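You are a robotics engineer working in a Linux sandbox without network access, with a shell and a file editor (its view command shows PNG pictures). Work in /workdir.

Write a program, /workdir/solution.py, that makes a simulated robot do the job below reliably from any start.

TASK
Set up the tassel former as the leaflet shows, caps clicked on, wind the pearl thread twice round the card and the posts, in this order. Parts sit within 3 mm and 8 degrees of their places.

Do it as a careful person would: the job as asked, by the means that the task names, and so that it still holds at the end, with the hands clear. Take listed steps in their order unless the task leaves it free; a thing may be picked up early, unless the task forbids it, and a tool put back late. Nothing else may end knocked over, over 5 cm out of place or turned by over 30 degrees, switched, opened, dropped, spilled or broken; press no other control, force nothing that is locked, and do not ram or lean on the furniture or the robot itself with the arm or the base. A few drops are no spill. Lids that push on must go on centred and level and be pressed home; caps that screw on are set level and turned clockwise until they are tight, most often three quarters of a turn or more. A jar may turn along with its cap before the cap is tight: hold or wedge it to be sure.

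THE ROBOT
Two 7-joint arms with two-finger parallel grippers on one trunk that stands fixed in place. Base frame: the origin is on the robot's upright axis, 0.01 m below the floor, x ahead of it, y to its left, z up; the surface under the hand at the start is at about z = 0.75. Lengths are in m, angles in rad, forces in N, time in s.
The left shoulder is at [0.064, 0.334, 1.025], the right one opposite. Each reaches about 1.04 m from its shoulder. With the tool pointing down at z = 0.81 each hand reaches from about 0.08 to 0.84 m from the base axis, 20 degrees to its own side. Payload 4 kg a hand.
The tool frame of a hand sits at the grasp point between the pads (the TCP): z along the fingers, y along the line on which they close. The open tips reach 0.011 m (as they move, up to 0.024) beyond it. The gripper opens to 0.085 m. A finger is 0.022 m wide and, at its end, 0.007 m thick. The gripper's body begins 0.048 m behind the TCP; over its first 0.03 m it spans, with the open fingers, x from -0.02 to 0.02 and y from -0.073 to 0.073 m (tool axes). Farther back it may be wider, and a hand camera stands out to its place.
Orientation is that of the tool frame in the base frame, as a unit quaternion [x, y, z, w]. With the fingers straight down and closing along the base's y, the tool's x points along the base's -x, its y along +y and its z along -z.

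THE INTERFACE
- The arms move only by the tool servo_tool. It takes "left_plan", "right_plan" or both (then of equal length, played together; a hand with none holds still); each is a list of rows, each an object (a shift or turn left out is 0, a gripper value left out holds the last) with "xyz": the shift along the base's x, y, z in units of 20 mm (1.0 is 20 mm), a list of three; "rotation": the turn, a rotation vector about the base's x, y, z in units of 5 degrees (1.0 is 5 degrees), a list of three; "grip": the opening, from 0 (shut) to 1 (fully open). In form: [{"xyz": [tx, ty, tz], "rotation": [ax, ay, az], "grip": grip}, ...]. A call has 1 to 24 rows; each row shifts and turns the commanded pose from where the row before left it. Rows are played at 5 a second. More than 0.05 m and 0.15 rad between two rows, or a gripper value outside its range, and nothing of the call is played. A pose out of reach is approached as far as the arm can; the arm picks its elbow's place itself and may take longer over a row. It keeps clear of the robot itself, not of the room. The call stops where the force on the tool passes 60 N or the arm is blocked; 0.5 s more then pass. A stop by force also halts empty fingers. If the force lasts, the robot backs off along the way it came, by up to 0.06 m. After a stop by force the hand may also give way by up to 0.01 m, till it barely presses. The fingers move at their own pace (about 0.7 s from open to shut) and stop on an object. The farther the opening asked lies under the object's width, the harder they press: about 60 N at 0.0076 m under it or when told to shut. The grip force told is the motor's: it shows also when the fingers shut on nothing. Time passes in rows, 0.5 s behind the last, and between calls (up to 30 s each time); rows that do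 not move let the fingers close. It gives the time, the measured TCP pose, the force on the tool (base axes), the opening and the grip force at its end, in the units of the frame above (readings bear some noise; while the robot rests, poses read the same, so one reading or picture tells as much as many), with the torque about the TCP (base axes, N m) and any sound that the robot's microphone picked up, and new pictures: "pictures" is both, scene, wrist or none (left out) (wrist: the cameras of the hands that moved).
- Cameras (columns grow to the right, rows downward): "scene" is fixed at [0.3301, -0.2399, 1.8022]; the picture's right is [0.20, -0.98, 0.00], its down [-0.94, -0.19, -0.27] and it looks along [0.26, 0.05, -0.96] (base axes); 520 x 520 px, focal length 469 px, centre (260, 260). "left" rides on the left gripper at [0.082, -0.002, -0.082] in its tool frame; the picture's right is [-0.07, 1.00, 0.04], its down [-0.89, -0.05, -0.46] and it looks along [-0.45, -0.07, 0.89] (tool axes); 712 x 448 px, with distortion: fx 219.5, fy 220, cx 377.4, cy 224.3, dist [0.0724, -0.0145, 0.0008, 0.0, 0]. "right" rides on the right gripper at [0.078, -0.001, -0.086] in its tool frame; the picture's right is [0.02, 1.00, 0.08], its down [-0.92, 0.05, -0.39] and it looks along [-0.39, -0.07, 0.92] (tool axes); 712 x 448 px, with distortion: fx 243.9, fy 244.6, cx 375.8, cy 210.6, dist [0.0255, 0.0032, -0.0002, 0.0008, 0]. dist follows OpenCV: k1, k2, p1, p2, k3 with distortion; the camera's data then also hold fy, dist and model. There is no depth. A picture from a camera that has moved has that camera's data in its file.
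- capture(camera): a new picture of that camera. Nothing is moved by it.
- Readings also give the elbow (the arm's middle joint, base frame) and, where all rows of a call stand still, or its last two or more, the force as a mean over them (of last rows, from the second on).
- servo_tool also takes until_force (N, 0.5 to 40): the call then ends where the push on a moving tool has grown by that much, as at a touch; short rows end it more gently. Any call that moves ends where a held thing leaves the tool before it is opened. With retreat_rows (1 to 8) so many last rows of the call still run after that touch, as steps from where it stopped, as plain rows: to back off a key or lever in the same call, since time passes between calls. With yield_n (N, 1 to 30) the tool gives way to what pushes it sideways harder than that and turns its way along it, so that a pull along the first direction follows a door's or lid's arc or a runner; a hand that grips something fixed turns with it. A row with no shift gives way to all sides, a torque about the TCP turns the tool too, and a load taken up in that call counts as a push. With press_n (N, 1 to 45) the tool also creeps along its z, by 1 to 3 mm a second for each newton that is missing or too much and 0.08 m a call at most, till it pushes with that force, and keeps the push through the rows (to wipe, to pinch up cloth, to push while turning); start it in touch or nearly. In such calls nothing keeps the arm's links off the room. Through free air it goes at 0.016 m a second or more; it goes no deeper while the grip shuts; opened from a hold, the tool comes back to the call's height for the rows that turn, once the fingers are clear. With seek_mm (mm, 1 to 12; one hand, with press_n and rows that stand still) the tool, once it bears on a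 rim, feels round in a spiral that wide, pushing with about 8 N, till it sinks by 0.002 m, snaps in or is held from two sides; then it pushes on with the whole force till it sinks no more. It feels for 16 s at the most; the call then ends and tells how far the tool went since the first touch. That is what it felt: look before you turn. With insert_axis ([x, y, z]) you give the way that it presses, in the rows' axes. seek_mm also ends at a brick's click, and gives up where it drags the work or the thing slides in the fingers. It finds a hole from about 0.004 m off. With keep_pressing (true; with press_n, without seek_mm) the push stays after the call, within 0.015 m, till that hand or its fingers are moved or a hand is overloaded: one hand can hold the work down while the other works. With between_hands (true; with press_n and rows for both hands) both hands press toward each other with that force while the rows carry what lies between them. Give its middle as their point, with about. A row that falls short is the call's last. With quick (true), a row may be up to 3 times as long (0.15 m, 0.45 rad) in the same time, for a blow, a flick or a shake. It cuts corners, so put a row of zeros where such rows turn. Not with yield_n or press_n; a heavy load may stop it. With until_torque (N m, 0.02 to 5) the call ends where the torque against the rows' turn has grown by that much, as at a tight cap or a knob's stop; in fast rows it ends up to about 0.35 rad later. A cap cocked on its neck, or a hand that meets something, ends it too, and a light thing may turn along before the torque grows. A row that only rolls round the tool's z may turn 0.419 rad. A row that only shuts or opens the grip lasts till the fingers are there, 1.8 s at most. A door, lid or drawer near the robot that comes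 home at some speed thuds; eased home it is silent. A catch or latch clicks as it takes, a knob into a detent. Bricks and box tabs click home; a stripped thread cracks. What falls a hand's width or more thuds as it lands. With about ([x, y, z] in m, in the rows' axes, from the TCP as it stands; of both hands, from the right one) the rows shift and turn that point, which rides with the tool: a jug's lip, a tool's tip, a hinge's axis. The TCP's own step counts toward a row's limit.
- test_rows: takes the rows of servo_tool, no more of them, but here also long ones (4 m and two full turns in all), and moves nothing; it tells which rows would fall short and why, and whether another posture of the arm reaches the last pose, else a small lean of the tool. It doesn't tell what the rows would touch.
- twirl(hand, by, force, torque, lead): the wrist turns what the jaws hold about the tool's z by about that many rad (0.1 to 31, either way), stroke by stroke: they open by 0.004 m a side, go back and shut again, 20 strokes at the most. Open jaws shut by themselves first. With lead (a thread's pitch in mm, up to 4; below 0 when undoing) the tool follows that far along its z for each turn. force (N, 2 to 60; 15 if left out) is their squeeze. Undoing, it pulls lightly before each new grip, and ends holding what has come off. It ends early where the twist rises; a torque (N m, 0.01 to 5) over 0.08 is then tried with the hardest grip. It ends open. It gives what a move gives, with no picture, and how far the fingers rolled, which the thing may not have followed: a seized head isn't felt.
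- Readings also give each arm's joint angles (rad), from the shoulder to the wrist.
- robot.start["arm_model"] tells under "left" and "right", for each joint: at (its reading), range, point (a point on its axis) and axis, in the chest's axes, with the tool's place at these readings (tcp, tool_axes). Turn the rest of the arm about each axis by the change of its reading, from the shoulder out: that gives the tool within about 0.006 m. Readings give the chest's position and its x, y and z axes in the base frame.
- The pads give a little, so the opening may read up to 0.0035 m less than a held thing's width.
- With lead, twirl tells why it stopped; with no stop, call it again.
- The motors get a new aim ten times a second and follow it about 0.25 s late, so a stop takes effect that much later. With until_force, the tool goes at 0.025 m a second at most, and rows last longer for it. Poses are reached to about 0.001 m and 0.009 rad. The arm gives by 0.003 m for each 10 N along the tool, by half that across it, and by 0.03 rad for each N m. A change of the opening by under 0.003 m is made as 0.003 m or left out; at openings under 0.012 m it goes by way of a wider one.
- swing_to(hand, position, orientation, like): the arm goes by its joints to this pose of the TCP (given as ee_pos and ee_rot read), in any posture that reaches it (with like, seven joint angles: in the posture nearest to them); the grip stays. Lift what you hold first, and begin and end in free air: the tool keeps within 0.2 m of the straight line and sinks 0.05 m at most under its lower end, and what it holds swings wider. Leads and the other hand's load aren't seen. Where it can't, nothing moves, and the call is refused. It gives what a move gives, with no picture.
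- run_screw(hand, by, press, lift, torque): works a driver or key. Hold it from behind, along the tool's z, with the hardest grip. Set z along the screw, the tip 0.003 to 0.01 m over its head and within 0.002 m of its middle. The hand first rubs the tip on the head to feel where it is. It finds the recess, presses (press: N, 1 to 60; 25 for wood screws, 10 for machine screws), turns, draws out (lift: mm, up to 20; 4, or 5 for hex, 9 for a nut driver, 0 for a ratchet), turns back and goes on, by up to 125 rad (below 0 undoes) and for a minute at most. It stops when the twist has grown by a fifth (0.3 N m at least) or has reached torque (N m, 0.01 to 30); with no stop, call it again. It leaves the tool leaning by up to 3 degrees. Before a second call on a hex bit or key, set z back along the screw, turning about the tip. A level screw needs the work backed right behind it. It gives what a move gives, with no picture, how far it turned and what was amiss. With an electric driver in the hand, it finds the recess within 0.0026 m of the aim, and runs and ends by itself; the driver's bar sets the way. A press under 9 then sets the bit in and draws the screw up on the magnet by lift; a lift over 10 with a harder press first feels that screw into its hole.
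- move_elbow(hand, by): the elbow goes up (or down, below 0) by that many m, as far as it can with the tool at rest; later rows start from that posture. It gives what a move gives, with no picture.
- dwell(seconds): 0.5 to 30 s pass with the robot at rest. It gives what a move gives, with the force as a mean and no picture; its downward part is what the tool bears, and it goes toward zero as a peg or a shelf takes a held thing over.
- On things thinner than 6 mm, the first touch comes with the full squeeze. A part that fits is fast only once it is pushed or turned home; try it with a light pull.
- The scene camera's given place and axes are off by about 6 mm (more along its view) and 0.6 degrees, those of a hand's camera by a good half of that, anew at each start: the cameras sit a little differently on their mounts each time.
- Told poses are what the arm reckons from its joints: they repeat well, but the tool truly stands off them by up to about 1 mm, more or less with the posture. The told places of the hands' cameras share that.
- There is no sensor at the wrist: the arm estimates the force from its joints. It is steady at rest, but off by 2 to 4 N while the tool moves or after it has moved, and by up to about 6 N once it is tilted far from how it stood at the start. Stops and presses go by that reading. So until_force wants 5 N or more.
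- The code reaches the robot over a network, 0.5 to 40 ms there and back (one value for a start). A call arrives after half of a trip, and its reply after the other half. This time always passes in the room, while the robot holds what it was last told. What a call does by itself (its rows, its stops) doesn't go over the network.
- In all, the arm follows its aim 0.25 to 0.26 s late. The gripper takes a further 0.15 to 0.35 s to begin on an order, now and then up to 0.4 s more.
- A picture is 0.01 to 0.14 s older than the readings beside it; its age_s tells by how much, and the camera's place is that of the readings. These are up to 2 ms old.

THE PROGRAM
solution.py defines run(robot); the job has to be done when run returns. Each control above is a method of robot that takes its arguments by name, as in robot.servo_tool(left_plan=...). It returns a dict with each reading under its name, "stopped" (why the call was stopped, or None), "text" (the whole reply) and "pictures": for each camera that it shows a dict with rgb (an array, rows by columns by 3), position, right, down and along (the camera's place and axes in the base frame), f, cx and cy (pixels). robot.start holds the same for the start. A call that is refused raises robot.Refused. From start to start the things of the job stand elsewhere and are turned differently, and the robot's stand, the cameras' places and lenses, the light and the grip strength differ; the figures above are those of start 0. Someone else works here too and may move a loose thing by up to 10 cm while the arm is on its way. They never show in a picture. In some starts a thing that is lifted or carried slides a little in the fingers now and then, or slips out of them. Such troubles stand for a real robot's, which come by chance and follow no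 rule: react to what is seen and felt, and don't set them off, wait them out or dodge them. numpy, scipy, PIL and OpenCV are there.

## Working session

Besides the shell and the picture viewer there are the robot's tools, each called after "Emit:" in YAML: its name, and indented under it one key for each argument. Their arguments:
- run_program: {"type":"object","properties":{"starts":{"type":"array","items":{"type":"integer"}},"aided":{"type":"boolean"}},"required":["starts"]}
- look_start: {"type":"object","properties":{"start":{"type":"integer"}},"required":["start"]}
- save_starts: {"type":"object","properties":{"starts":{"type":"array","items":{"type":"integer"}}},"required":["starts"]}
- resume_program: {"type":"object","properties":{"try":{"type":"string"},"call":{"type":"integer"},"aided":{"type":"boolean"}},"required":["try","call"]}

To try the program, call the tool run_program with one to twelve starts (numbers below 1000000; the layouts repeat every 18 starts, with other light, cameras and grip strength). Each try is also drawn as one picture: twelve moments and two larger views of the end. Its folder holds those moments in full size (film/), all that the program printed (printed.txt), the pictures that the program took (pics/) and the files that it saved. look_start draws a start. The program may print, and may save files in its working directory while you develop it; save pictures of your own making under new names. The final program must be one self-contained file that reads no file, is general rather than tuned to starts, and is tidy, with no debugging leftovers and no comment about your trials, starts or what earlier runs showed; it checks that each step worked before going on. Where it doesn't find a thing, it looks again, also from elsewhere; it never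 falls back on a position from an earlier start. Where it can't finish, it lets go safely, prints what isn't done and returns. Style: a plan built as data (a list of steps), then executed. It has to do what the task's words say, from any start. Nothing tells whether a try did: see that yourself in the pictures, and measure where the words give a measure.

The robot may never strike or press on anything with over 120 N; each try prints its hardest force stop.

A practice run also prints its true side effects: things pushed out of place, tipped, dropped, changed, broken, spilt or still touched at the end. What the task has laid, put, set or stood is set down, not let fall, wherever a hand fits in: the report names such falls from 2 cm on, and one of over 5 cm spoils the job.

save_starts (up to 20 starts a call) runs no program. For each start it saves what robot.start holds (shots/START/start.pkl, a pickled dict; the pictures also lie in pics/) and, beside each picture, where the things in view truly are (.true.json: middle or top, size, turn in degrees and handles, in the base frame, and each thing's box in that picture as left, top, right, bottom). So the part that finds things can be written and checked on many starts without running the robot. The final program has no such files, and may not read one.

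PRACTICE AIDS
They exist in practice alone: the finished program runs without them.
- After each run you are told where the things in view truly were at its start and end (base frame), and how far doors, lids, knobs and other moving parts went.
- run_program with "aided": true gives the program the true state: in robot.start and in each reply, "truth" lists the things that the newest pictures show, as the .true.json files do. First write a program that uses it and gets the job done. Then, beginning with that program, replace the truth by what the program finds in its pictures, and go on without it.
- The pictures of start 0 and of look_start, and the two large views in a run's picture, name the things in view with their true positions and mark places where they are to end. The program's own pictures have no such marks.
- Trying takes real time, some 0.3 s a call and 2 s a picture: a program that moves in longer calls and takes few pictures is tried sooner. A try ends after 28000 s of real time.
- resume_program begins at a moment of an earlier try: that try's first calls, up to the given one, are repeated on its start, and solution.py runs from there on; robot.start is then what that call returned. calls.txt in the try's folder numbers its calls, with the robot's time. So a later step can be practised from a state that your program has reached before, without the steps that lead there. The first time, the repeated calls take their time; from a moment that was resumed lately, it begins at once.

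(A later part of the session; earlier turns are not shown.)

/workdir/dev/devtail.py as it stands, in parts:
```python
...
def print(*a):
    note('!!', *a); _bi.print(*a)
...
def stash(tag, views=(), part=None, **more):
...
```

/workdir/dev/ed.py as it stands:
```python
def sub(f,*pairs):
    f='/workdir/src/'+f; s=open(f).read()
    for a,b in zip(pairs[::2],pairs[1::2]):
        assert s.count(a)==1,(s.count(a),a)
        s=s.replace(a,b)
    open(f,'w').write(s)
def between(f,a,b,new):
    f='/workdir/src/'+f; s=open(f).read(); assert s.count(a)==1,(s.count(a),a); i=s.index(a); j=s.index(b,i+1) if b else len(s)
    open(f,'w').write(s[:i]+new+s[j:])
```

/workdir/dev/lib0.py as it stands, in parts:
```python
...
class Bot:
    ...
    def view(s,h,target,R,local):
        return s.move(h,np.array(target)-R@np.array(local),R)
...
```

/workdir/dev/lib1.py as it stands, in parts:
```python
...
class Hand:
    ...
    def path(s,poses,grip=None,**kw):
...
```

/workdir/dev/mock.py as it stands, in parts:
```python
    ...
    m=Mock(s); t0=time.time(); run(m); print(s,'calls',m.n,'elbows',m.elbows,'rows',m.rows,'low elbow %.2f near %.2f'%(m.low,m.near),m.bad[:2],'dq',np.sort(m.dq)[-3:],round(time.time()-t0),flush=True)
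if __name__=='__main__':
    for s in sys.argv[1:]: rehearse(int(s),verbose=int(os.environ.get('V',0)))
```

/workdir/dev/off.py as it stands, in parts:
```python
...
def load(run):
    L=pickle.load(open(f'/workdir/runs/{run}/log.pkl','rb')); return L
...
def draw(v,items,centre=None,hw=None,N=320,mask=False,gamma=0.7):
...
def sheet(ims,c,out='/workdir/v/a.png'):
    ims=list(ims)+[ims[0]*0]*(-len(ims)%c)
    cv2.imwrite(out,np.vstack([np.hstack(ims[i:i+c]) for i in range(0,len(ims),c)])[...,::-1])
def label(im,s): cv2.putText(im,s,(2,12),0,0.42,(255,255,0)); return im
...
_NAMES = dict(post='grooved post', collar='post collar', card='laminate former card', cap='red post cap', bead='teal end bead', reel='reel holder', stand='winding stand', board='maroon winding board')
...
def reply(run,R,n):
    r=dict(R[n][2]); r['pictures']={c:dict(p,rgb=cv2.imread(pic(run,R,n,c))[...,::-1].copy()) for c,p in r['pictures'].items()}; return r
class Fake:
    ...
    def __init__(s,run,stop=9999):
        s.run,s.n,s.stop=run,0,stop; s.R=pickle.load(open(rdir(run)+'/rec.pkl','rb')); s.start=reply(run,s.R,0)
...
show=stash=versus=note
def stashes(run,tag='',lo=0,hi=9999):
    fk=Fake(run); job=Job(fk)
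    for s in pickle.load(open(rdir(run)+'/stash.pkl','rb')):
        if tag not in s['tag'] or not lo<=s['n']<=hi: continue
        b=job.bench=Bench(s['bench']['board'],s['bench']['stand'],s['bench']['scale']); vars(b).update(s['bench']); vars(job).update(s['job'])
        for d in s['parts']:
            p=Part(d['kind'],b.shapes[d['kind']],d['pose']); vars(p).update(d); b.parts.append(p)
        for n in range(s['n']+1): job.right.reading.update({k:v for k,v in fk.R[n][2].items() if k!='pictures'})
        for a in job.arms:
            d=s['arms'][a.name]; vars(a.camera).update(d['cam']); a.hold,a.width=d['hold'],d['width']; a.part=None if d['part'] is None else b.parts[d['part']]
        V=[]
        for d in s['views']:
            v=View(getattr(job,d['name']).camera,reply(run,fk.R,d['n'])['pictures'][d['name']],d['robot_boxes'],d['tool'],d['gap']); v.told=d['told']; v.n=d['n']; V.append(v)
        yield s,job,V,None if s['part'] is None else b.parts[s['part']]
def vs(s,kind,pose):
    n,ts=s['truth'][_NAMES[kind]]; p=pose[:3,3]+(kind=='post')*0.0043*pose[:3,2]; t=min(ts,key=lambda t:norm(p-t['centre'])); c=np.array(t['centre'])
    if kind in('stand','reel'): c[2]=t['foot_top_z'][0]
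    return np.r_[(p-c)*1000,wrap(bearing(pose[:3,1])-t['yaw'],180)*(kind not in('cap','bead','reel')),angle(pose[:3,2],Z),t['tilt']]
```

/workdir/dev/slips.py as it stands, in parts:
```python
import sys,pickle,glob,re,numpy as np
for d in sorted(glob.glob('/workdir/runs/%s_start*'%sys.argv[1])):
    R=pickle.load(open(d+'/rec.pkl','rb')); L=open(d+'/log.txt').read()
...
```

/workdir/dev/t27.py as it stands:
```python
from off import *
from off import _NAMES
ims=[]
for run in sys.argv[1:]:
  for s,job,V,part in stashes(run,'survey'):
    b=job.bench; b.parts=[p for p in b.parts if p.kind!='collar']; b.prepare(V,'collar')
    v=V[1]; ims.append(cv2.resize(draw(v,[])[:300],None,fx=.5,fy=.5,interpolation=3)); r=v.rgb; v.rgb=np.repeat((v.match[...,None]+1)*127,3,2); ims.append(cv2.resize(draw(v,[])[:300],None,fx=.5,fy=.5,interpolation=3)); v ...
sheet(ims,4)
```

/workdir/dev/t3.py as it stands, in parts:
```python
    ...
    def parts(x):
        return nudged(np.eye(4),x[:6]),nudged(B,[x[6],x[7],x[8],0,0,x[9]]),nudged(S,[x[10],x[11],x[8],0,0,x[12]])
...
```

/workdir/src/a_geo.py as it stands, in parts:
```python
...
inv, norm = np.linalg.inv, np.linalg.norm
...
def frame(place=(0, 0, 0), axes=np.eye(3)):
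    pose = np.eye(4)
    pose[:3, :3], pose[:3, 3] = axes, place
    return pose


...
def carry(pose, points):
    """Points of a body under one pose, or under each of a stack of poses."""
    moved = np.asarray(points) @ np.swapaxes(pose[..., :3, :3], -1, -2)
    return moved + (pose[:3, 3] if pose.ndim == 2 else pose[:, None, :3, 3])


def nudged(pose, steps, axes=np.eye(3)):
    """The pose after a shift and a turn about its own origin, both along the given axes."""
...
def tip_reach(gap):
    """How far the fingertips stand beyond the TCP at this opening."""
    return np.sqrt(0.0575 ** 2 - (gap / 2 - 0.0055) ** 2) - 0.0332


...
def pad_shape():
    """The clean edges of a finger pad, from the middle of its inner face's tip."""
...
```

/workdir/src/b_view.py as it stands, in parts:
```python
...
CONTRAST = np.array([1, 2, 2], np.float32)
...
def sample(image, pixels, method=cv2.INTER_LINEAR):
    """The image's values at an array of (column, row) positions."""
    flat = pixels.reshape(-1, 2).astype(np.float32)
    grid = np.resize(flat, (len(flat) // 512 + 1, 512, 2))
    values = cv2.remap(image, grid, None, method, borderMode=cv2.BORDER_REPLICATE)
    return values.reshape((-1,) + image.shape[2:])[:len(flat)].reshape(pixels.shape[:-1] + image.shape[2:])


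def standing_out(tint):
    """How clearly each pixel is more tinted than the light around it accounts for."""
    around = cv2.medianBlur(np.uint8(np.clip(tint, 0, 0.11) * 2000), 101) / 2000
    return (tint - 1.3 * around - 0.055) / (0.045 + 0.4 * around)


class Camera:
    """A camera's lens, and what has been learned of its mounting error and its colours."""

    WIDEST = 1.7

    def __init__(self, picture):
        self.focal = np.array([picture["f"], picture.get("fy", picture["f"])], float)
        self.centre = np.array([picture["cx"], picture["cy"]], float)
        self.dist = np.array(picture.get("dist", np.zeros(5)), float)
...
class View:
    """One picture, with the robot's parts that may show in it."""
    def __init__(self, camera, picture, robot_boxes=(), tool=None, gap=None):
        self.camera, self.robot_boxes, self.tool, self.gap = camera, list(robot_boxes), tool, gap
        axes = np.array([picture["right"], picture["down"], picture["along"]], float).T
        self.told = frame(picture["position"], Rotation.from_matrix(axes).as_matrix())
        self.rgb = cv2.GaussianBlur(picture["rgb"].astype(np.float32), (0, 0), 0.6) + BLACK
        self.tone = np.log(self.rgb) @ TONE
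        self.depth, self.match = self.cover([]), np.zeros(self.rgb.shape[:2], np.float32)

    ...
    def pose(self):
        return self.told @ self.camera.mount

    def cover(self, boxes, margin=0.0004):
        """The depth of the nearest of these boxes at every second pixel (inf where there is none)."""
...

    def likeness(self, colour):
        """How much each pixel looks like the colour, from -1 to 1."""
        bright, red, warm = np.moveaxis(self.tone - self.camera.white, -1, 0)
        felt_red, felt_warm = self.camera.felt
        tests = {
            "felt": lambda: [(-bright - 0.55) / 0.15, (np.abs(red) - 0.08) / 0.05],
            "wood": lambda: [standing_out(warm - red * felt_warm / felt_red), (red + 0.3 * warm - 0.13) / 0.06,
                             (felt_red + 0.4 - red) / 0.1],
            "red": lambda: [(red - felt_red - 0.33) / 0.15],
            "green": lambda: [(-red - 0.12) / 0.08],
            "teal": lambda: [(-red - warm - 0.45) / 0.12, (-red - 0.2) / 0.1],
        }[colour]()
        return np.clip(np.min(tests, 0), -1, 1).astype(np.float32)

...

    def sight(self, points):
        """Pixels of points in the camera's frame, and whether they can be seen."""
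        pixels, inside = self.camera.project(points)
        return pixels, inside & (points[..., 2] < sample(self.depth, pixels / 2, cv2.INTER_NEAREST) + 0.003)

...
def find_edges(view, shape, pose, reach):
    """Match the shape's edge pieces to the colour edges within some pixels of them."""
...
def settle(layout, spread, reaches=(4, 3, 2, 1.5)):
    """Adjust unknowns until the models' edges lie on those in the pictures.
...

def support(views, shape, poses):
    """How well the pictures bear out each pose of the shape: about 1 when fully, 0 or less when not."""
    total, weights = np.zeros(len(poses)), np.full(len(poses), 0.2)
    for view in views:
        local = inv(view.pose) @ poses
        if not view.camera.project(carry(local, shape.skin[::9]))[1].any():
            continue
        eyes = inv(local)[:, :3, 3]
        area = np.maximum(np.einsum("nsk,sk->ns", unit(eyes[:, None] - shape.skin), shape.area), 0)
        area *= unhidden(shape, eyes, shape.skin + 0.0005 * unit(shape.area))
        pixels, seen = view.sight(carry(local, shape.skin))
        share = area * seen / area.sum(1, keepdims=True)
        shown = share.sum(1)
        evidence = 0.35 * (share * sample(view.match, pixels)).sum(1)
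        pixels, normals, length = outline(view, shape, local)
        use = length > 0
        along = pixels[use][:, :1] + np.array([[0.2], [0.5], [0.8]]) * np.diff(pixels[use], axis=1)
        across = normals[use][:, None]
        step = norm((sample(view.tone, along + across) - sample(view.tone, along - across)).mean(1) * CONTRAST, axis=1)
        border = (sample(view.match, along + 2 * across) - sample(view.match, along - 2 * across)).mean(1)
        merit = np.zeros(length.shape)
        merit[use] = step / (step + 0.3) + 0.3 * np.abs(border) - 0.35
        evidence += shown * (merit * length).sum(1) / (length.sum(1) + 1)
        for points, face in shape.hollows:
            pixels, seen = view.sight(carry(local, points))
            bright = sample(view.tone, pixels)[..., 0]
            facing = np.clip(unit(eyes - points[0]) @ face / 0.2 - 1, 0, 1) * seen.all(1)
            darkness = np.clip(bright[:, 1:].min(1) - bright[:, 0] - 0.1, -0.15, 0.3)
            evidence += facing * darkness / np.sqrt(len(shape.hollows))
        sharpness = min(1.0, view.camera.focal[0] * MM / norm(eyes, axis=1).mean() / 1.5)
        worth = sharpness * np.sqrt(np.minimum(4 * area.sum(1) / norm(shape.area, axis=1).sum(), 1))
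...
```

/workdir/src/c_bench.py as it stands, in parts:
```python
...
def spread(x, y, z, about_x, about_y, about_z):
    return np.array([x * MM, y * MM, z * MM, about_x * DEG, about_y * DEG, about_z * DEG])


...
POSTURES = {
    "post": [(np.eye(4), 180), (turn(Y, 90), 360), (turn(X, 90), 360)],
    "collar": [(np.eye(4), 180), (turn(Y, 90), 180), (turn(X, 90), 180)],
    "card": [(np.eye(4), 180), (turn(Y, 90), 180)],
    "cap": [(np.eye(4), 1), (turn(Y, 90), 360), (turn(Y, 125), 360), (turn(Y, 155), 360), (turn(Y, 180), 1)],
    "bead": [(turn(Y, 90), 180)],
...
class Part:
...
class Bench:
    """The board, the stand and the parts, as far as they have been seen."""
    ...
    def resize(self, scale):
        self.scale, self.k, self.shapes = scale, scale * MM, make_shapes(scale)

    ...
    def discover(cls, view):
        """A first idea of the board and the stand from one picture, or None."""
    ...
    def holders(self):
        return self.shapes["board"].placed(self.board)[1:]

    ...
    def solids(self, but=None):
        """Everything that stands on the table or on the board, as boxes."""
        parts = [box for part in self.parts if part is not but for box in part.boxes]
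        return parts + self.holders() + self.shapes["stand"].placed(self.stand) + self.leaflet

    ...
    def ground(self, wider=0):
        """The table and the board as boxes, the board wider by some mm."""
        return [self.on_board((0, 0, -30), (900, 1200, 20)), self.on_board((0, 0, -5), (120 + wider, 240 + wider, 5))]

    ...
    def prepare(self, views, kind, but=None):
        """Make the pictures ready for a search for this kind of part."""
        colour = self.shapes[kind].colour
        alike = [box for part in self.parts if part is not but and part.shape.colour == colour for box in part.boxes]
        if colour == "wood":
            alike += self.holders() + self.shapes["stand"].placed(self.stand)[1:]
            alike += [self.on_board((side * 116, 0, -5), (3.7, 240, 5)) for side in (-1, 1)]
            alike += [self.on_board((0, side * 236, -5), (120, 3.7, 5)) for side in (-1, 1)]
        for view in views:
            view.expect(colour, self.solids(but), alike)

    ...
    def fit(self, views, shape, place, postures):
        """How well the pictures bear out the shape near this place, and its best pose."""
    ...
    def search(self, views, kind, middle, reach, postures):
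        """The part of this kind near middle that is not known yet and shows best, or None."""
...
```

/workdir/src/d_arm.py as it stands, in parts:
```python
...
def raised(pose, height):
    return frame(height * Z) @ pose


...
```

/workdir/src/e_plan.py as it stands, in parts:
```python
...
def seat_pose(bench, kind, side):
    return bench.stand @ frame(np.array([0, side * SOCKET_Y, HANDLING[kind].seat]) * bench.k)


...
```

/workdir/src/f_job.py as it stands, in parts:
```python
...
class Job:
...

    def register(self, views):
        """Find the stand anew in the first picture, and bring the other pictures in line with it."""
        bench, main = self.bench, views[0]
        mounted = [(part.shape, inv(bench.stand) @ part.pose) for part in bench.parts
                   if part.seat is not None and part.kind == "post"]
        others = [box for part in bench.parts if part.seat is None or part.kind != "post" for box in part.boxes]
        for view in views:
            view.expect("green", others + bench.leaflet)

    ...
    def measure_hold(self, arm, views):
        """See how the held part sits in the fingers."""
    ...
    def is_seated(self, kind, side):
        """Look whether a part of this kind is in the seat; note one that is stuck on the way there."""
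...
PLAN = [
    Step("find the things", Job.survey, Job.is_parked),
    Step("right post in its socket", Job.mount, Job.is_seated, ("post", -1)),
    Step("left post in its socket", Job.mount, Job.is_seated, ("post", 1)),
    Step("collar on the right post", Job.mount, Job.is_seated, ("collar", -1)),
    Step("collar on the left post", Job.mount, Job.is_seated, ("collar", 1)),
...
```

View /workdir/v/a.png

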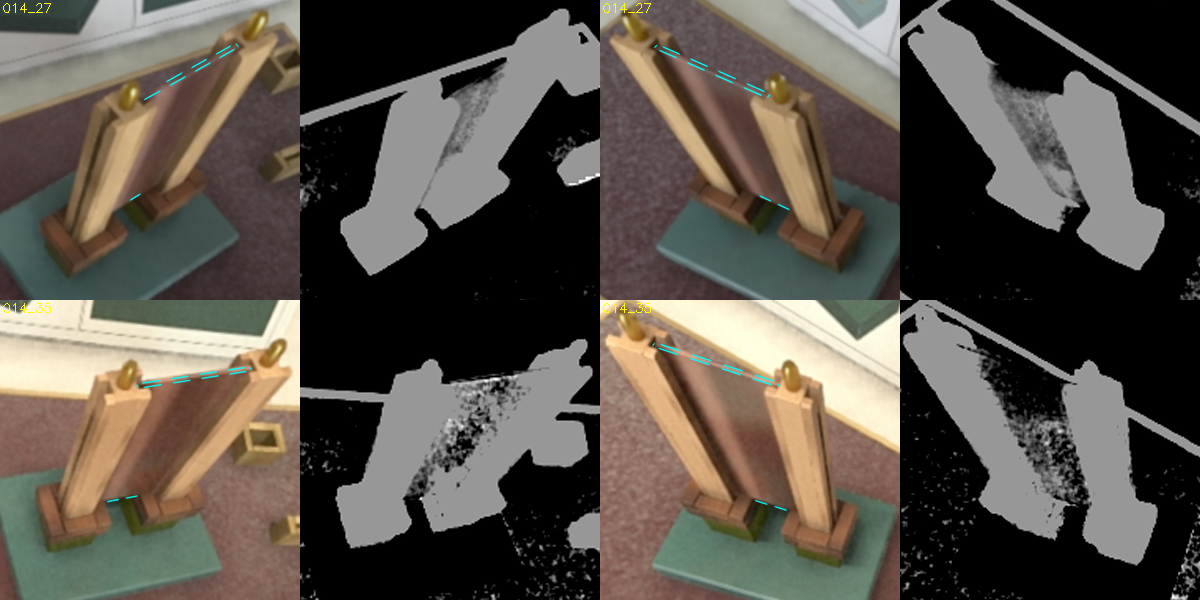

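```bash
cd /workdir; cp -r src src_014; cd dev; python3 - <<'EOF'
from ed import *
between('b_view.py','def standing_out','class Camera','''def excess(values, where):
    """The values less their mean over those pixels around that belong to a region."""
    total, count = (cv2.blur(np.float32(where * layer), (101, 101)) for layer in (values, 1))
    return values - total / (count + 1e-6)


def grain(tone):
    """The direction of the edges at each pixel, as cosine and sine of twice its angle; 0 where there is none."""
    right, down = (cv2.Sobel(tone * CONTRAST, -1, *order, scale=1 / 8) for order in ((1, 0), (0, 1)))
    moments = np.stack([right ** 2 - down ** 2, 2 * right * down, right ** 2 + down ** 2], -2).sum(-1)
    moments = cv2.GaussianBlur(moments, (0, 0), 0.8)
    return moments[..., :2] / (moments[..., 2:] + 0.04 ** 2)


''')
sub('b_view.py','''        self.depth, self.match = self.cover([])''','''        self.grain = grain(self.tone)
        self.depth, self.match = self.cover([])''')
between('b_view.py','    def likeness','    def sight','''    def region(self, boxes):
        """The pixels in which these boxes would show."""
        covered = np.isfinite(self.cover(boxes, 0.0015)).repeat(2, 0).repeat(2, 1)
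        return covered[:self.rgb.shape[0], :self.rgb.shape[1]]

    def likeness(self, colour, felt):
        """How much each pixel looks like the colour, from -1 to 1."""
        bright, red, warm = np.moveaxis(self.tone - self.camera.white, -1, 0)
        felt_red, felt_warm = self.camera.felt

        def unlike_felt():
            """Glossy wood may look just like the felt, so in front of the felt that tells nothing."""
            tint = warm - red * felt_warm / felt_red
            around = cv2.medianBlur(np.uint8(np.clip(tint, 0, 0.11) * 2000), 101) / 2000
            gloss = np.clip((excess(bright, felt & (bright < -0.5)) - 0.2) / 0.2, -0.2, 0.7)
            dull = np.minimum(0.5, (-bright - 0.4) / 0.15)
            return np.maximum((tint - 1.3 * around - 0.055) / (0.045 + 0.4 * around), np.where(felt, gloss, dull))

        tests = {
            "felt": lambda: [(-bright - 0.55) / 0.15, (np.abs(red) - 0.08) / 0.05],
            "wood": lambda: [unlike_felt(), (red + 0.3 * warm - 0.13) / 0.06, (felt_red + 0.4 - red) / 0.1],
            "red": lambda: [(red - felt_red - 0.33) / 0.15],
            "green": lambda: [(-red - 0.12) / 0.08],
            "teal": lambda: [(-red - warm - 0.45) / 0.12, (-red - 0.2) / 0.1],
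        }[colour]()
        return np.clip(np.min(tests, 0), -1, 1).astype(np.float32)

    def expect(self, colour, blockers=(), lookalikes=(), felt=()):
        """Get ready to look for a thing of this colour among other things that are known."""
        self.depth = self.cover(self.robot_boxes + list(blockers))
        if colour:
            self.match = self.likeness(colour, self.region(felt) & ~self.region(self.robot_boxes))
            self.match[self.region(lookalikes) & (self.match > 0)] = 0

''')
sub('c_bench.py','view.expect(colour, self.solids(but), alike)','view.expect(colour, self.solids(but), alike, self.ground()[1:])')
sub('b_view.py','''        merit[use] = step / (step + 0.3) + 0.3 * np.abs(border) - 0.35
''','''        x, y = normals[use].T
        aligned = (sample(view.grain, along).mean(1) * np.c_[x * x - y * y, 2 * x * y]).sum(1)
        merit[use] = W[0] * step / (step + 0.3) + W[1] * np.abs(border) + W[2] * aligned - W[3]
''','def support(','W = [1, 0.3, 0, 0.35, 0.35]\ndef support(','evidence = 0.35 *','evidence = W[4] *')
EOF
python3 t27.py 014_36 013_15 014_27 014_35 014_33 013_10 012_14 013_17
```

```text
(no output)
```

View /workdir/v/a.png

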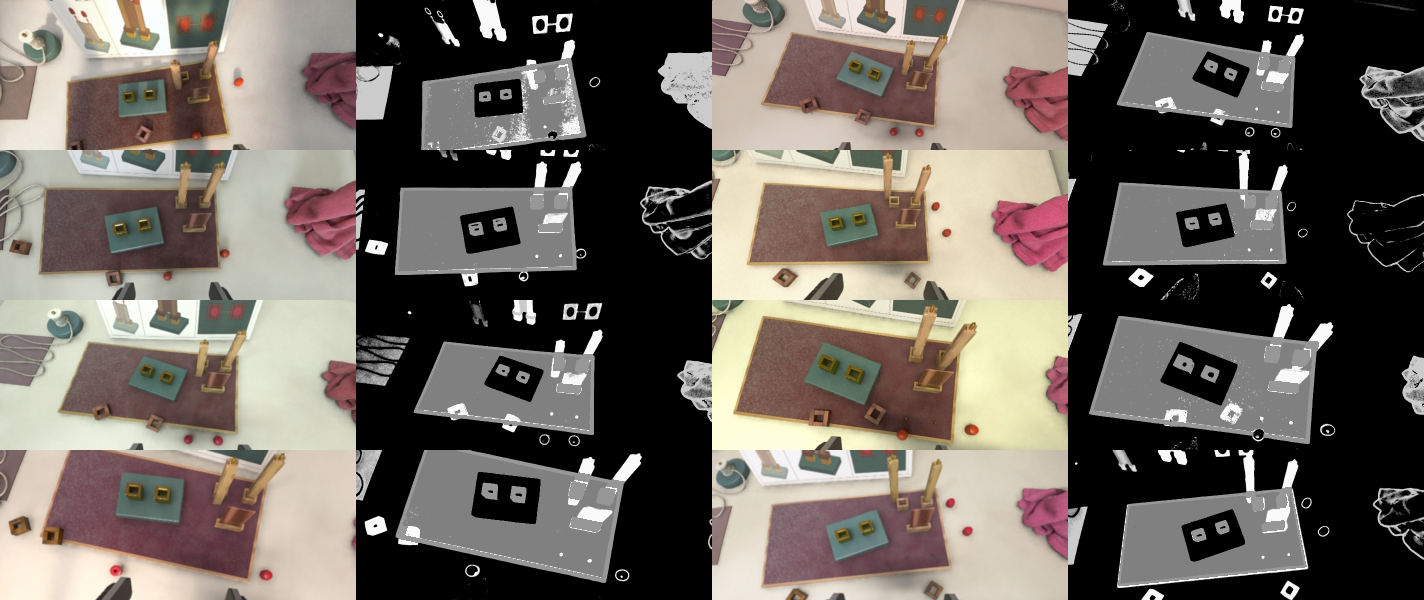

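```bash
cd /workdir/dev; cat > t30.py <<'EOF'
# features of true and false candidates in the survey views
from off import *
from off import _NAMES
import off
def allruns(pat='01[1-9]'):
    seen={}
    for d in sorted(glob.glob('/workdir/runs/%s_start*'%pat)):
        run=d.split('/')[-1].replace('start','')
        if run!='013_17' and os.path.exists(d+'/stash.pkl'): seen[run[4:]]=run
    return list(seen.values())
def feats(V,sh,T):
    keep=list(W); o=[]
    for w in np.r_[np.eye(5),np.zeros((1,5))]:
        W[:]=w; o.append(support(V,sh,T[None])[0])
    W[:]=keep; return np.r_[np.array(o[:5])-o[5],o[5]]
if __name__=='__main__':
  W[:]=eval(sys.argv[1]); out=[]
  for run in allruns()[int(sys.argv[2])::2]:
    for s,job,V,part in stashes(run,'survey'):
        b=job.bench; b.parts=[Part("card", b.shapes["card"], raised(b.holders()[2][0], 32 * b.k))]
        for kind in('post','cap','collar'):
            for t in s['truth'][_NAMES[kind]][1]:
                b.prepare(V,kind); m,T=b.fit(V,b.shapes[kind],np.array(t['centre']),POSTURES[kind][:1])
                out.append((run,kind,1,feats(V,b.shapes[kind],T),T)); b.parts.append(Part(kind,b.shapes[kind],T))
        for kind in('post','collar'):
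            off.FOUND=-9
            p=b.search(V,kind,b.board[:3,3],0.42,POSTURES[kind][:1+(kind=='post')])
            if p: out.append((run,kind,0,feats(V,p.shape,p.pose),p.pose))
  pickle.dump(out,open('/tmp/f%s.pkl'%sys.argv[2],'wb'))
EOF
time (python3 t30.py "[.6,.15,.5,.35,.35]" 0 & python3 t30.py "[.6,.15,.5,.35,.35]" 1; wait)
cat > t31.py <<'EOF'
import pickle,numpy as np,sys
np.set_printoptions(precision=2,suppress=True,linewidth=200)
o=pickle.load(open('/tmp/f0.pkl','rb'))+pickle.load(open('/tmp/f1.pkl','rb'))
for k in('post','collar','cap'):
  for t in(1,0):
    F=np.array([x[3] for x in o if x[1]==k and x[2]==t]); R=[x[0] for x in o if x[1]==k and x[2]==t]
    if len(F):
        print(k,t,len(F),'min',F.min(0),'med',np.median(F,0),'max',F.max(0))
        for w in sys.argv[1:]:
            sc=F@np.r_[eval(w),1]; i=np.argsort(sc*(2*t-1))[:5]; print('    ',w,[(R[j],round(float(sc[j]),2)) for j in i],'med %.2f'%np.median(sc))
EOF
python3 t31.py "[1,.3,0,.35,.35]" "[.6,.15,.5,.35,.35]" "[.3,.1,1,.45,.3]"
```

```text
post 1 56 min [ 0.47  0.36  0.52 -0.93  0.35  0.08] med [ 0.53  0.74  0.62 -0.84  0.45  0.15] max [ 0.61  0.99  0.69 -0.76  0.7   0.22]
     [1,.3,0,.35,.35] [('013_16', 0.63), ('013_3', 0.65), ('014_43', 0.67), ('012_14', 0.67), ('013_3', 0.69)] med 0.77
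     [.6,.15,.5,.35,.35] [('013_3', 0.63), ('013_16', 0.63), ('013_15', 0.66), ('014_43', 0.68), ('014_33', 0.68)] med 0.76
     [.3,.1,1,.45,.3] [('013_3', 0.63), ('013_16', 0.64), ('013_15', 0.65), ('014_36', 0.67), ('013_9', 0.68)] med 0.76
post 0 28 min [ 0.15  0.34  0.16 -0.76  0.09 -0.04] med [ 0.26  0.49  0.27 -0.66  0.5  -0.01] max [ 0.38  0.67  0.47 -0.39  0.7   0.03]
     [1,.3,0,.35,.35] [('014_25', 0.43), ('014_27', 0.41), ('011_8', 0.41), ('014_32', 0.4), ('012_6', 0.39)] med 0.33
     [.6,.15,.5,.35,.35] [('014_27', 0.37), ('011_8', 0.37), ('014_25', 0.36), ('014_32', 0.35), ('012_14', 0.34)] med 0.30
     [.3,.1,1,.45,.3] [('012_14', 0.37), ('014_33', 0.33), ('014_27', 0.33), ('011_8', 0.32), ('014_32', 0.31)] med 0.26
collar 1 56 min [ 0.47  0.39  0.58 -0.94  0.07  0.  ] med [ 0.59  0.73  0.65 -0.9   0.63  0.  ] max [ 0.67  1.44  0.73 -0.8   0.89  0.  ]
     [1,.3,0,.35,.35] [('014_36', 0.39), ('013_11', 0.53), ('013_13', 0.57), ('013_15', 0.58), ('013_11', 0.58)] med 0.71
     [.6,.15,.5,.35,.35] [('014_36', 0.4), ('013_11', 0.5), ('013_15', 0.54), ('013_13', 0.55), ('014_33', 0.55)] med 0.70
     [.3,.1,1,.45,.3] [('014_36', 0.41), ('013_11', 0.5), ('013_15', 0.52), ('013_13', 0.53), ('014_33', 0.54)] med 0.68
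collar 0 28 min [ 0.23  0.09  0.16 -0.92 -0.03  0.  ] med [ 0.32  0.47  0.28 -0.79  0.34  0.  ] max [ 0.46  0.73  0.47 -0.63  0.68  0.  ]
     [1,.3,0,.35,.35] [('011_8', 0.44), ('014_27', 0.43), ('012_6', 0.42), ('013_4', 0.41), ('014_23', 0.39)] med 0.27
     [.6,.15,.5,.35,.35] [('011_8', 0.37), ('013_4', 0.34), ('013_15', 0.34), ('014_33', 0.33), ('012_6', 0.32)] med 0.22
     [.3,.1,1,.45,.3] [('013_15', 0.31), ('014_33', 0.31), ('011_8', 0.28), ('013_4', 0.26), ('012_1', 0.26)] med 0.16
cap 1 56 min [ 0.6   0.84  0.67 -0.94 -0.06  0.  ] med [ 0.71  1.54  0.82 -0.9   0.53  0.  ] max [ 0.76  1.77  0.88 -0.77  0.94  0.  ]
     [1,.3,0,.35,.35] [('014_32', 0.56), ('012_14', 0.76), ('013_13', 0.76), ('014_41', 0.77), ('014_41', 0.85)] med 1.05
     [.6,.15,.5,.35,.35] [('014_32', 0.58), ('013_13', 0.72), ('014_41', 0.73), ('012_14', 0.74), ('014_41', 0.81)] med 0.94
     [.3,.1,1,.45,.3] [('014_32', 0.65), ('013_13', 0.75), ('014_41', 0.77), ('012_14', 0.79), ('014_36', 0.8)] med 0.93all:509: RuntimeWarning: invalid value encountered in divide

real	7m47.917s
user	15m20.338s
sys	0m2.754s
```

```bash
cd /workdir/dev; python3 t31.py "[0,0,1.5,.45,.2]" "[0.2,0.05,1.3,.5,.2]" "[0.3,0,1.3,.5,.15]" "[0,0.1,1.5,.5,.15]" | grep -v "^[a-z]"; cat /workdir/src/[a-z]_*.py | sed -n 509p
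```

```text
     [0,0,1.5,.45,.2] [('013_3', 0.64), ('013_15', 0.65), ('014_36', 0.66), ('013_16', 0.69), ('012_7', 0.7)] med 0.79
     [0.2,0.05,1.3,.5,.2] [('013_3', 0.63), ('013_15', 0.64), ('014_36', 0.65), ('013_16', 0.66), ('013_9', 0.68)] med 0.77
     [0.3,0,1.3,.5,.15] [('013_3', 0.62), ('013_15', 0.63), ('014_36', 0.64), ('013_16', 0.65), ('012_7', 0.67)] med 0.76
     [0,0.1,1.5,.5,.15] [('013_3', 0.66), ('013_15', 0.67), ('014_36', 0.68), ('013_16', 0.69), ('013_9', 0.71)] med 0.80
     [0,0,1.5,.45,.2] [('012_14', 0.44), ('014_33', 0.35), ('013_10', 0.31), ('014_27', 0.31), ('013_11', 0.3)] med 0.22
     [0.2,0.05,1.3,.5,.2] [('012_14', 0.41), ('014_33', 0.32), ('014_27', 0.3), ('013_10', 0.29), ('014_32', 0.29)] med 0.21
     [0.3,0,1.3,.5,.15] [('012_14', 0.4), ('014_33', 0.29), ('013_10', 0.29), ('014_32', 0.28), ('014_27', 0.28)] med 0.18
     [0,0.1,1.5,.5,.15] [('012_14', 0.47), ('014_33', 0.34), ('013_10', 0.33), ('014_27', 0.32), ('013_11', 0.3)] med 0.22
     [0,0,1.5,.45,.2] [('014_36', 0.49), ('013_11', 0.54), ('013_15', 0.55), ('013_13', 0.56), ('014_33', 0.57)] med 0.71
     [0.2,0.05,1.3,.5,.2] [('014_36', 0.46), ('013_11', 0.52), ('013_13', 0.54), ('013_15', 0.54), ('014_33', 0.55)] med 0.68
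     [0.3,0,1.3,.5,.15] [('014_36', 0.49), ('013_11', 0.51), ('013_13', 0.54), ('013_15', 0.54), ('014_33', 0.55)] med 0.68
     [0,0.1,1.5,.5,.15] [('014_36', 0.48), ('013_13', 0.55), ('013_12', 0.56), ('013_15', 0.56), ('014_23', 0.57)] med 0.69
     [0,0,1.5,.45,.2] [('014_33', 0.32), ('014_25', 0.32), ('013_15', 0.31), ('013_11', 0.27), ('012_1', 0.24)] med 0.16
     [0.2,0.05,1.3,.5,.2] [('014_33', 0.3), ('013_15', 0.29), ('014_25', 0.28), ('012_1', 0.23), ('013_11', 0.23)] med 0.14
     [0.3,0,1.3,.5,.15] [('014_25', 0.32), ('014_33', 0.29), ('013_15', 0.28), ('013_11', 0.26), ('012_1', 0.22)] med 0.13
     [0,0.1,1.5,.5,.15] [('014_33', 0.33), ('013_15', 0.31), ('014_25', 0.29), ('013_11', 0.24), ('012_1', 0.24)] med 0.14
     [0,0,1.5,.45,.2] [('014_36', 0.73), ('012_1', 0.77), ('014_32', 0.77), ('013_11', 0.78), ('011_8', 0.81)] med 0.93
     [0.2,0.05,1.3,.5,.2] [('014_32', 0.74), ('014_36', 0.76), ('012_1', 0.79), ('013_11', 0.79), ('013_13', 0.8)] med 0.94
     [0.3,0,1.3,.5,.15] [('014_36', 0.73), ('012_1', 0.75), ('013_11', 0.75), ('014_32', 0.77), ('012_0', 0.8)] med 0.91
     [0,0.1,1.5,.5,.15] [('014_36', 0.81), ('014_32', 0.82), ('012_1', 0.84), ('013_11', 0.85), ('013_13', 0.87)] med 1.00
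        share = area * seen / area.sum(1, keepdims=True)
```

```bash
cd /workdir/dev; python3 - <<'EOF'
from ed import *
sub('b_view.py','share = area * seen / area.sum(1, keepdims=True)','share = area * seen / (area.sum(1, keepdims=True) + 1e-9)')
EOF
cat > reg.py <<'EOF'
# replay of inspect / held / seated on recorded pictures
from t30 import *
import off
if sys.argv[1]!='-': W[:]=eval(sys.argv[1])
out=[]; tags=os.environ.get('T','inspect held seated').split()
for run in allruns(os.environ.get('P','01[3-9]'))[int(sys.argv[2])::2]:
  for tag in tags:
    for s,job,V,part in stashes(run,tag):
        b=job.bench; kind=s['tag'].split()[1]; sh=b.shapes[kind]
        if s['n']>450 or _NAMES[kind] not in s['truth']: continue
        if tag=='inspect':
            b.parts.remove(part); b.prepare(V,kind)
            P=[p for p in POSTURES[kind] if kind=='cap' or abs(abs(p[0][2,2])-abs(part.pose[2,2]))<0.75]
            m,T=b.fit(V,sh,part.place,P or POSTURES[kind]); out.append((run,s['n'],tag,kind,m,vs(s,kind,T)))
        elif tag=='held':
            arm=[a for a in job.arms if a.part][0]
            try: job.measure_hold(arm,V)
            except Trouble as e: print(run,s['n'],e); continue
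            e=vs(s,kind,part.pose); e[:3]-=vs(s,'stand',b.stand)[:3]
            out.append((run,s['n'],tag,kind,support(V,sh,part.pose[None])[0],e))
        else:
            side=s['more']['side']; b.parts.remove(part); job.look_round=lambda *a:V; got=[]
            off.note=lambda *a:got.append(a)
            try: r=job.is_seated(kind,side)
            except Trouble as e: print(run,s['n'],e); continue
            out.append((run,s['n'],'register','stand',min(got[0][2]),np.zeros(6)))
            real=norm(vs(s,kind,seat_pose(b,kind,side))[:3])<9
            out.append((run,s['n'],tag if real else 'absent',kind,got[-1][4][0],np.r_[got[-1][3],0,r,real]))
            steps=[x.arguments for x in PLAN[1:8]]+[None]; nx=steps[steps.index((kind,side))+1]
            if nx and r:
                r=job.is_seated(*nx); out.append((run,s['n'],'absent',nx[0],got[-1][4][0],np.r_[0,0,0,0,r,0]))
pickle.dump(out,open('/tmp/%s%s.pkl'%(sys.argv[3],sys.argv[2]),'wb'))
EOF
cat > regs.py <<'EOF'
import pickle,numpy as np,sys
np.set_printoptions(precision=2,suppress=True,linewidth=200)
O=[pickle.load(open('/tmp/%s0.pkl'%n,'rb'))+pickle.load(open('/tmp/%s1.pkl'%n,'rb')) for n in sys.argv[1:]]
for key in sorted({x[2:4] for x in O[-1]}):
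  for o in O:
    X=[x for x in o if x[2:4]==key]; m=np.array([x[4] for x in X]); E=np.array([x[5] for x in X]); E[:,4]-=E[:,5]; E=E[:,:5]
    print('%-8s %-6s'%key,len(X),'merit',np.sort(m)[:3],'%.2f %.2f'%(np.median(m),m.max()),*(('p85',np.percentile(abs(E),85,0).round(1),'max',abs(E).max(0).round(1)) if key[0] not in('absent','register') else()))
EOF
(python3 reg.py "[1,.3,0,.35,.35]" 0 a & python3 reg.py "[1,.3,0,.35,.35]" 1 a; wait;python3 reg.py "[.3,0,1.3,.5,.25]" 0 b & python3 reg.py "[.3,0,1.3,.5,.25]" 1 b; wait); python3 regs.py a b
```

```text
Traceback (most recent call last):
  File "/workdir/dev/reg.py", line 10, in <module>
    if s['n']>450 or _NAMES[kind] not in s['truth']: continue
                     ^^^^^^
NameError: name '_NAMES' is not defined
Traceback (most recent call last):
  File "/workdir/dev/reg.py", line 10, in <module>
    if s['n']>450 or _NAMES[kind] not in s['truth']: continue
                     ^^^^^^
NameError: name '_NAMES' is not defined
Traceback (most recent call last):
  File "/workdir/dev/reg.py", line 10, in <module>
    if s['n']>450 or _NAMES[kind] not in s['truth']: continue
                     ^^^^^^
NameError: name '_NAMES' is not defined
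Traceback (most recent call last):
  File "/workdir/dev/reg.py", line 10, in <module>
    if s['n']>450 or _NAMES[kind] not in s['truth']: continue
                     ^^^^^^
NameError: name '_NAMES' is not defined
Traceback (most recent call last):
  File "/workdir/dev/regs.py", line 3, in <module>
    O=[pickle.load(open('/tmp/%s0.pkl'%n,'rb'))+pickle.load(open('/tmp/%s1.pkl'%n,'rb')) for n in sys.argv[1:]]
                   ~~~~^^^^^^^^^^^^^^^^^^^^^^^
FileNotFoundError: [Errno 2] No such file or directory: '/tmp/a0.pkl'
```

```bash
cd /workdir/dev; sed -i 's/^import off$/import off\nfrom off import _NAMES/' reg.py
(python3 reg.py "[1,.3,0,.35,.35]" 0 a & python3 reg.py "[1,.3,0,.35,.35]" 1 a; wait;python3 reg.py "[.3,0,1.3,.5,.25]" 0 b & python3 reg.py "[.3,0,1.3,.5,.25]" 1 b; wait); python3 regs.py a b
```

```text
Still running in the background as job /tmp/bash_jobs.1000/155d5dd0ef77 (pid 6792).
```

```bash
cd /workdir/dev; cat t29.py; cat > t32.py <<'EOF'
# finger pad fit
from off import *
ims=[]
for run in sys.argv[1:]:
  for s,job,V,part in stashes(run,'survey'):
    fk=Fake(run); n=V[1].n+2; job.right.reading.update({k:v for k,v in fk.R[n][2].items() if k!='pictures'})
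    for m in range(n+1): job.right.reading.update({k:v for k,v in fk.R[m][2].items() if k!='pictures'})
    v2=View(job.right.camera,reply(run,fk.R,n)['pictures']['right'],[],job.right.pose,job.right.gap); pad=pad_shape()
    for v,sides in((V[1],(-1,1)),(v2,(-1,1))):
        P=[v.tool @ np.diag([1, side, 1, 1]) @ frame([0, v.gap / 2, tip_reach(v.gap)]) for side in sides]
        for T in P: ims.append(label(draw(v,[(pad,T)],carry(T,[0,0,-.008]),0.022,330,gamma=.5),run+' %.4f'%v.gap))
sheet(ims,4)
EOF
python3 t32.py 014_41 014_23 014_33
```

```text
# replay the survey on recorded pictures
from off import *
from off import _NAMES
import off
runs=sys.argv[1:]
for run in runs:
  for s,job,V,part in stashes(run,'survey'):
    R=Fake(run).R; cam=V[0].camera; cam.__init__(reply(run,R,0)['pictures']['right'])
    n=V[1].n+2; p=reply(run,R,n)['pictures']['right']; F=[copy.copy(V[1]),View(cam,p,[],V[1].tool,R[n-1][2]['right_finger_gap'])]
    b=Bench.discover(V[0]); k0=b.scale; b.calibrate(V,F,False); b.find_leaflet(V); o=[]
    b.parts.append(Part("card", b.shapes["card"], raised(b.holders()[2][0], 32 * b.k)))
    for kind in ("post", "post", "cap", "cap", "collar", "collar",'post','cap','collar')*(not os.environ.get('C')):
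        off.FOUND=0; part = b.search(V, kind, b.board[:3, 3], 0.42, POSTURES[kind][:1]); e=part and norm(vs(s,kind,part.pose)[:3])
        o.append('%.2f%s'%(part.merit,'' if e<3 else '(%d)'%e) if part else '-'); b.parts+=[part] if part and len(o)<7 else []
    print(run,'%.2f %.3f/%.3f'%(k0,b.scale,s['truth'][_NAMES['board']][1][0]['size'][0]/.48),vs(s,'stand',b.stand)[:3].round(1),*o,getattr(b,'tried',''),flush=True)
```

View /workdir/v/a.png

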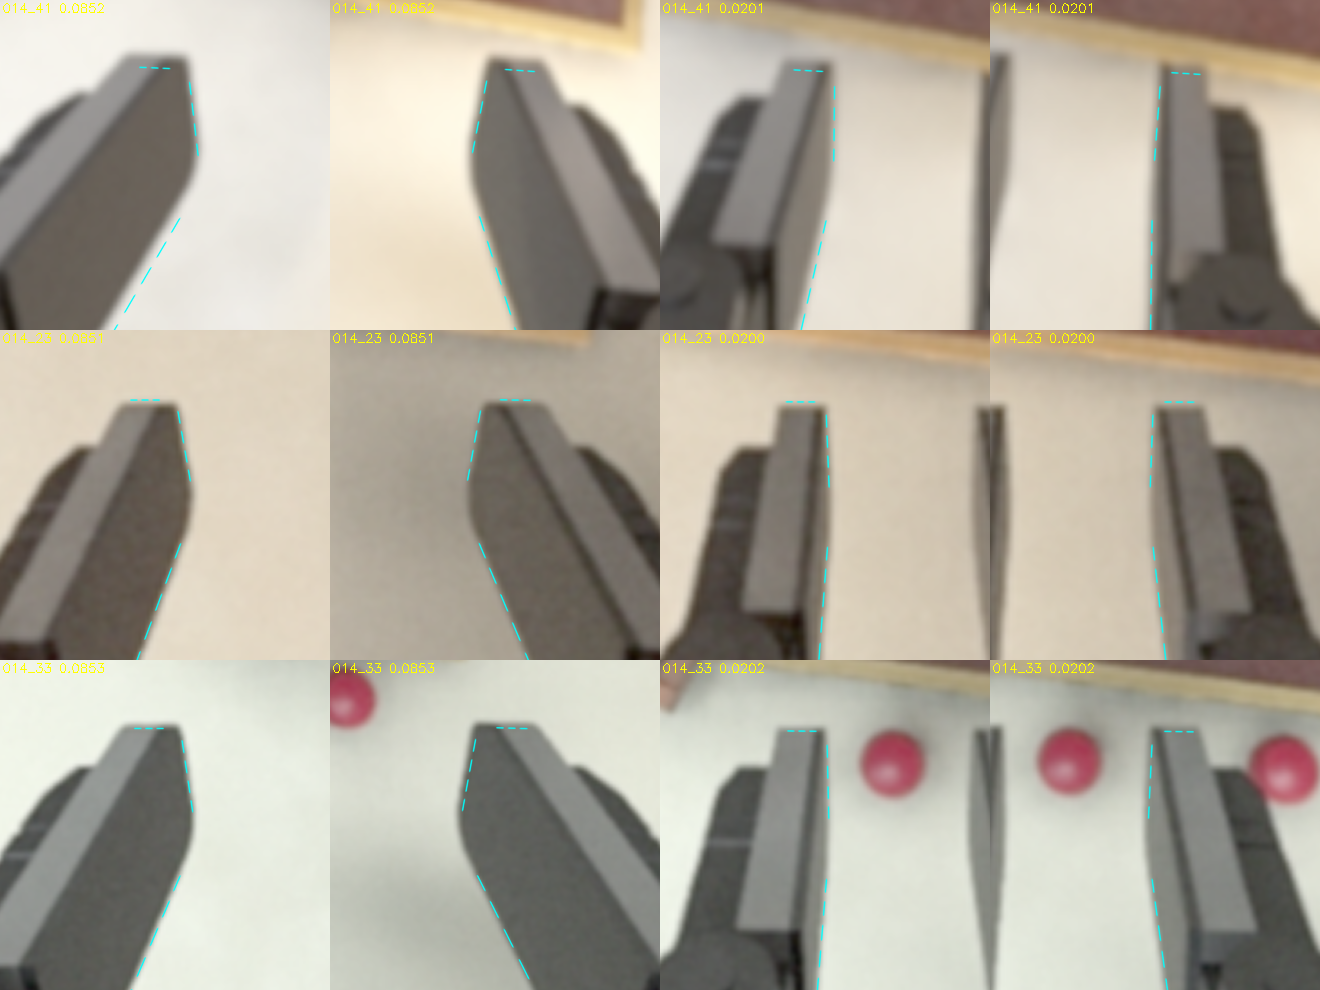

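```bash
cd /workdir/dev; cat > t33.py <<'EOF'
# calibration variants
from t30 import *
from off import _NAMES
import off
def calibrate(self, views, finger_views, known, stages, rep, jitter):
        camera, pad = views[0].camera, pad_shape()
        doubt = np.r_[spread(4, 4, 4, 0.4, 0.4, 0.4), np.array([0.01, 0.01, 0.015, 0.03, 0.01, 0.01, 0.03, 0.04]) * (1e-3 if known else 1)]
        def state(x):
            return (nudged(camera.mount, x[:6]), nudged(self.board, [*x[6:9], 0, 0, x[9]]), nudged(self.stand, [*x[10:12], x[8], 0, 0, x[12]]))
        def layout(x):
            mount, board, stand = state(x)
            size = np.diag([1 + x[13]] * 3 + [1])
            things = [(view, self.shapes[name], pose @ size) for view in views for name, pose in ((edges, board), ("stand", stand))]
            things += [(view, pad, view.tool @ np.diag([1, side, 1, 1]) @ frame([0, view.gap / 2, tip_reach(view.gap)])) for view in finger_views*wf for side in (-1, 1)]
            return [(view, shape, inv(view.told @ mount) @ pose) for view, shape, pose in things]
        def fe(view,shape,pose,reach):
            r=find_edges(view,shape,pose,reach); return (*r[:3],r[3]*(rep if shape is pad else 1))
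        off.find_edges=fe
        for edges, wf, reaches in stages:
            for view in views: view.expect(None)
            x = settle(layout, doubt, reaches)
            camera.mount, self.board, self.stand = state(x)
            self.resize(self.scale * (1 + x[13]))
E=[]
for run in allruns()[::-1]:
  for s,job,V,part in stashes(run,'survey'):
    R=Fake(run).R; cam=V[0].camera; cam.__init__(reply(run,R,0)['pictures']['right'])
    n=V[1].n+2; p=reply(run,R,n)['pictures']['right']; F=[copy.copy(V[1]),View(cam,p,[],V[1].tool,R[n-1][2]['right_finger_gap'])]
    b=Bench.discover(V[0]); calibrate(b,V,F,False,(("felt", 0, (20, 14, 10, 7)), ("board", 0, (5, 4, 3, 2))),1,0); o=[vs(s,'stand',b.stand)[:3]]
    m=cam.mount
    for rep,re in ((1,(8,5,3,2,1.5)),(6,(12,8,5,3,2,1.5)),(30,(12,8,5,3,2,1.5))):
        c=copy.copy(b); cam.mount=m; calibrate(c,V,F,False,(('board',1,re),),rep,0); o.append(vs(s,'stand',c.stand)[:3])
    E.append(o)
    if np.abs(o).max()>2.5: print(run,*np.round(o,1),flush=True)
E=np.array(E); print(E.mean(0),E.std(0),abs(E-E.mean(0)).max(0),sep='\n')
EOF
python3 t33.py
```

```text
014_43 [-0.  -0.  -2.8] [-0.3  0.2 -1.2] [-0.3  0.3 -1.1] [-0.4  0.4 -1.2]
014_41 [ 3.4  1.5 -1.5] [ 3.3  1.5 -1.4] [ 3.   1.4 -0.7] [ 2.9  1.4 -0.6]
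014_36 [-0.8 -0.5 -2.7] [-0.9 -0.3 -0.7] [-0.6 -0.1 -1.6] [-0.7 -0.1 -1.7]
014_33 [ 1.2  0.9 -3.5] [ 1.3  0.8 -1.5] [ 1.3  0.7 -0.6] [ 1.3  0.7 -0.6]
014_32 [-0.4 -1.6 -2.9] [-0.6 -1.4 -1.1] [-0.6 -1.4 -1.1] [-0.6 -1.3 -1.2]
014_27 [ 0.3  0.4 -3.5] [ 0.2  0.5 -1. ] [ 0.2  0.5 -0.9] [ 0.2  0.5 -0.9]
014_23 [-0.3 -0.2 -4.7] [-0.3  0.  -1.9] [-0.2  0.1 -1.8] [-0.2  0.1 -1.8]
013_13 [-0.8 -1.9 -0.7] [-0.9 -1.7 -0.1] [-0.9 -1.7 -2.5] [-0.9 -1.7 -2.7]
013_10 [-0.7  0.9 -3.7] [-0.7  1.1 -0.9] [-0.6  1.1 -0.8] [-0.6  1.1 -0.8]
013_5 [ 0.6  0.8 -4. ] [ 0.4  0.9 -0.7] [ 0.3  0.9 -0.3] [ 0.2  1.  -0.3]
012_14 [ 0.7 -0.6 -4.7] [ 0.6 -0.4 -1.3] [ 0.6 -0.3 -1.1] [ 0.6 -0.3 -1.1]
012_0 [ 0.6  0.3 -7.1] [ 0.5  0.5 -2. ] [ 0.5  0.6 -1.6] [ 0.4  0.6 -1.6]
011_8 [ 0.7 -0.3 -2.6] [0.6 0.  0.4] [ 0.5  0.1 -0.5] [ 0.4  0.2 -0.6]
[[ 0.24 -0.03 -2.17]
 [ 0.18  0.09 -0.93]
 [ 0.19  0.11 -1.09]
 [ 0.18  0.13 -1.1 ]]
[[0.81 0.73 1.66]
 [0.81 0.69 0.48]
 [0.73 0.67 0.47]
 [0.72 0.66 0.5 ]]
[[3.17 1.87 4.9 ]
 [3.14 1.8  1.32]
 [2.79 1.83 1.44]
 [2.72 1.82 1.58]]
```

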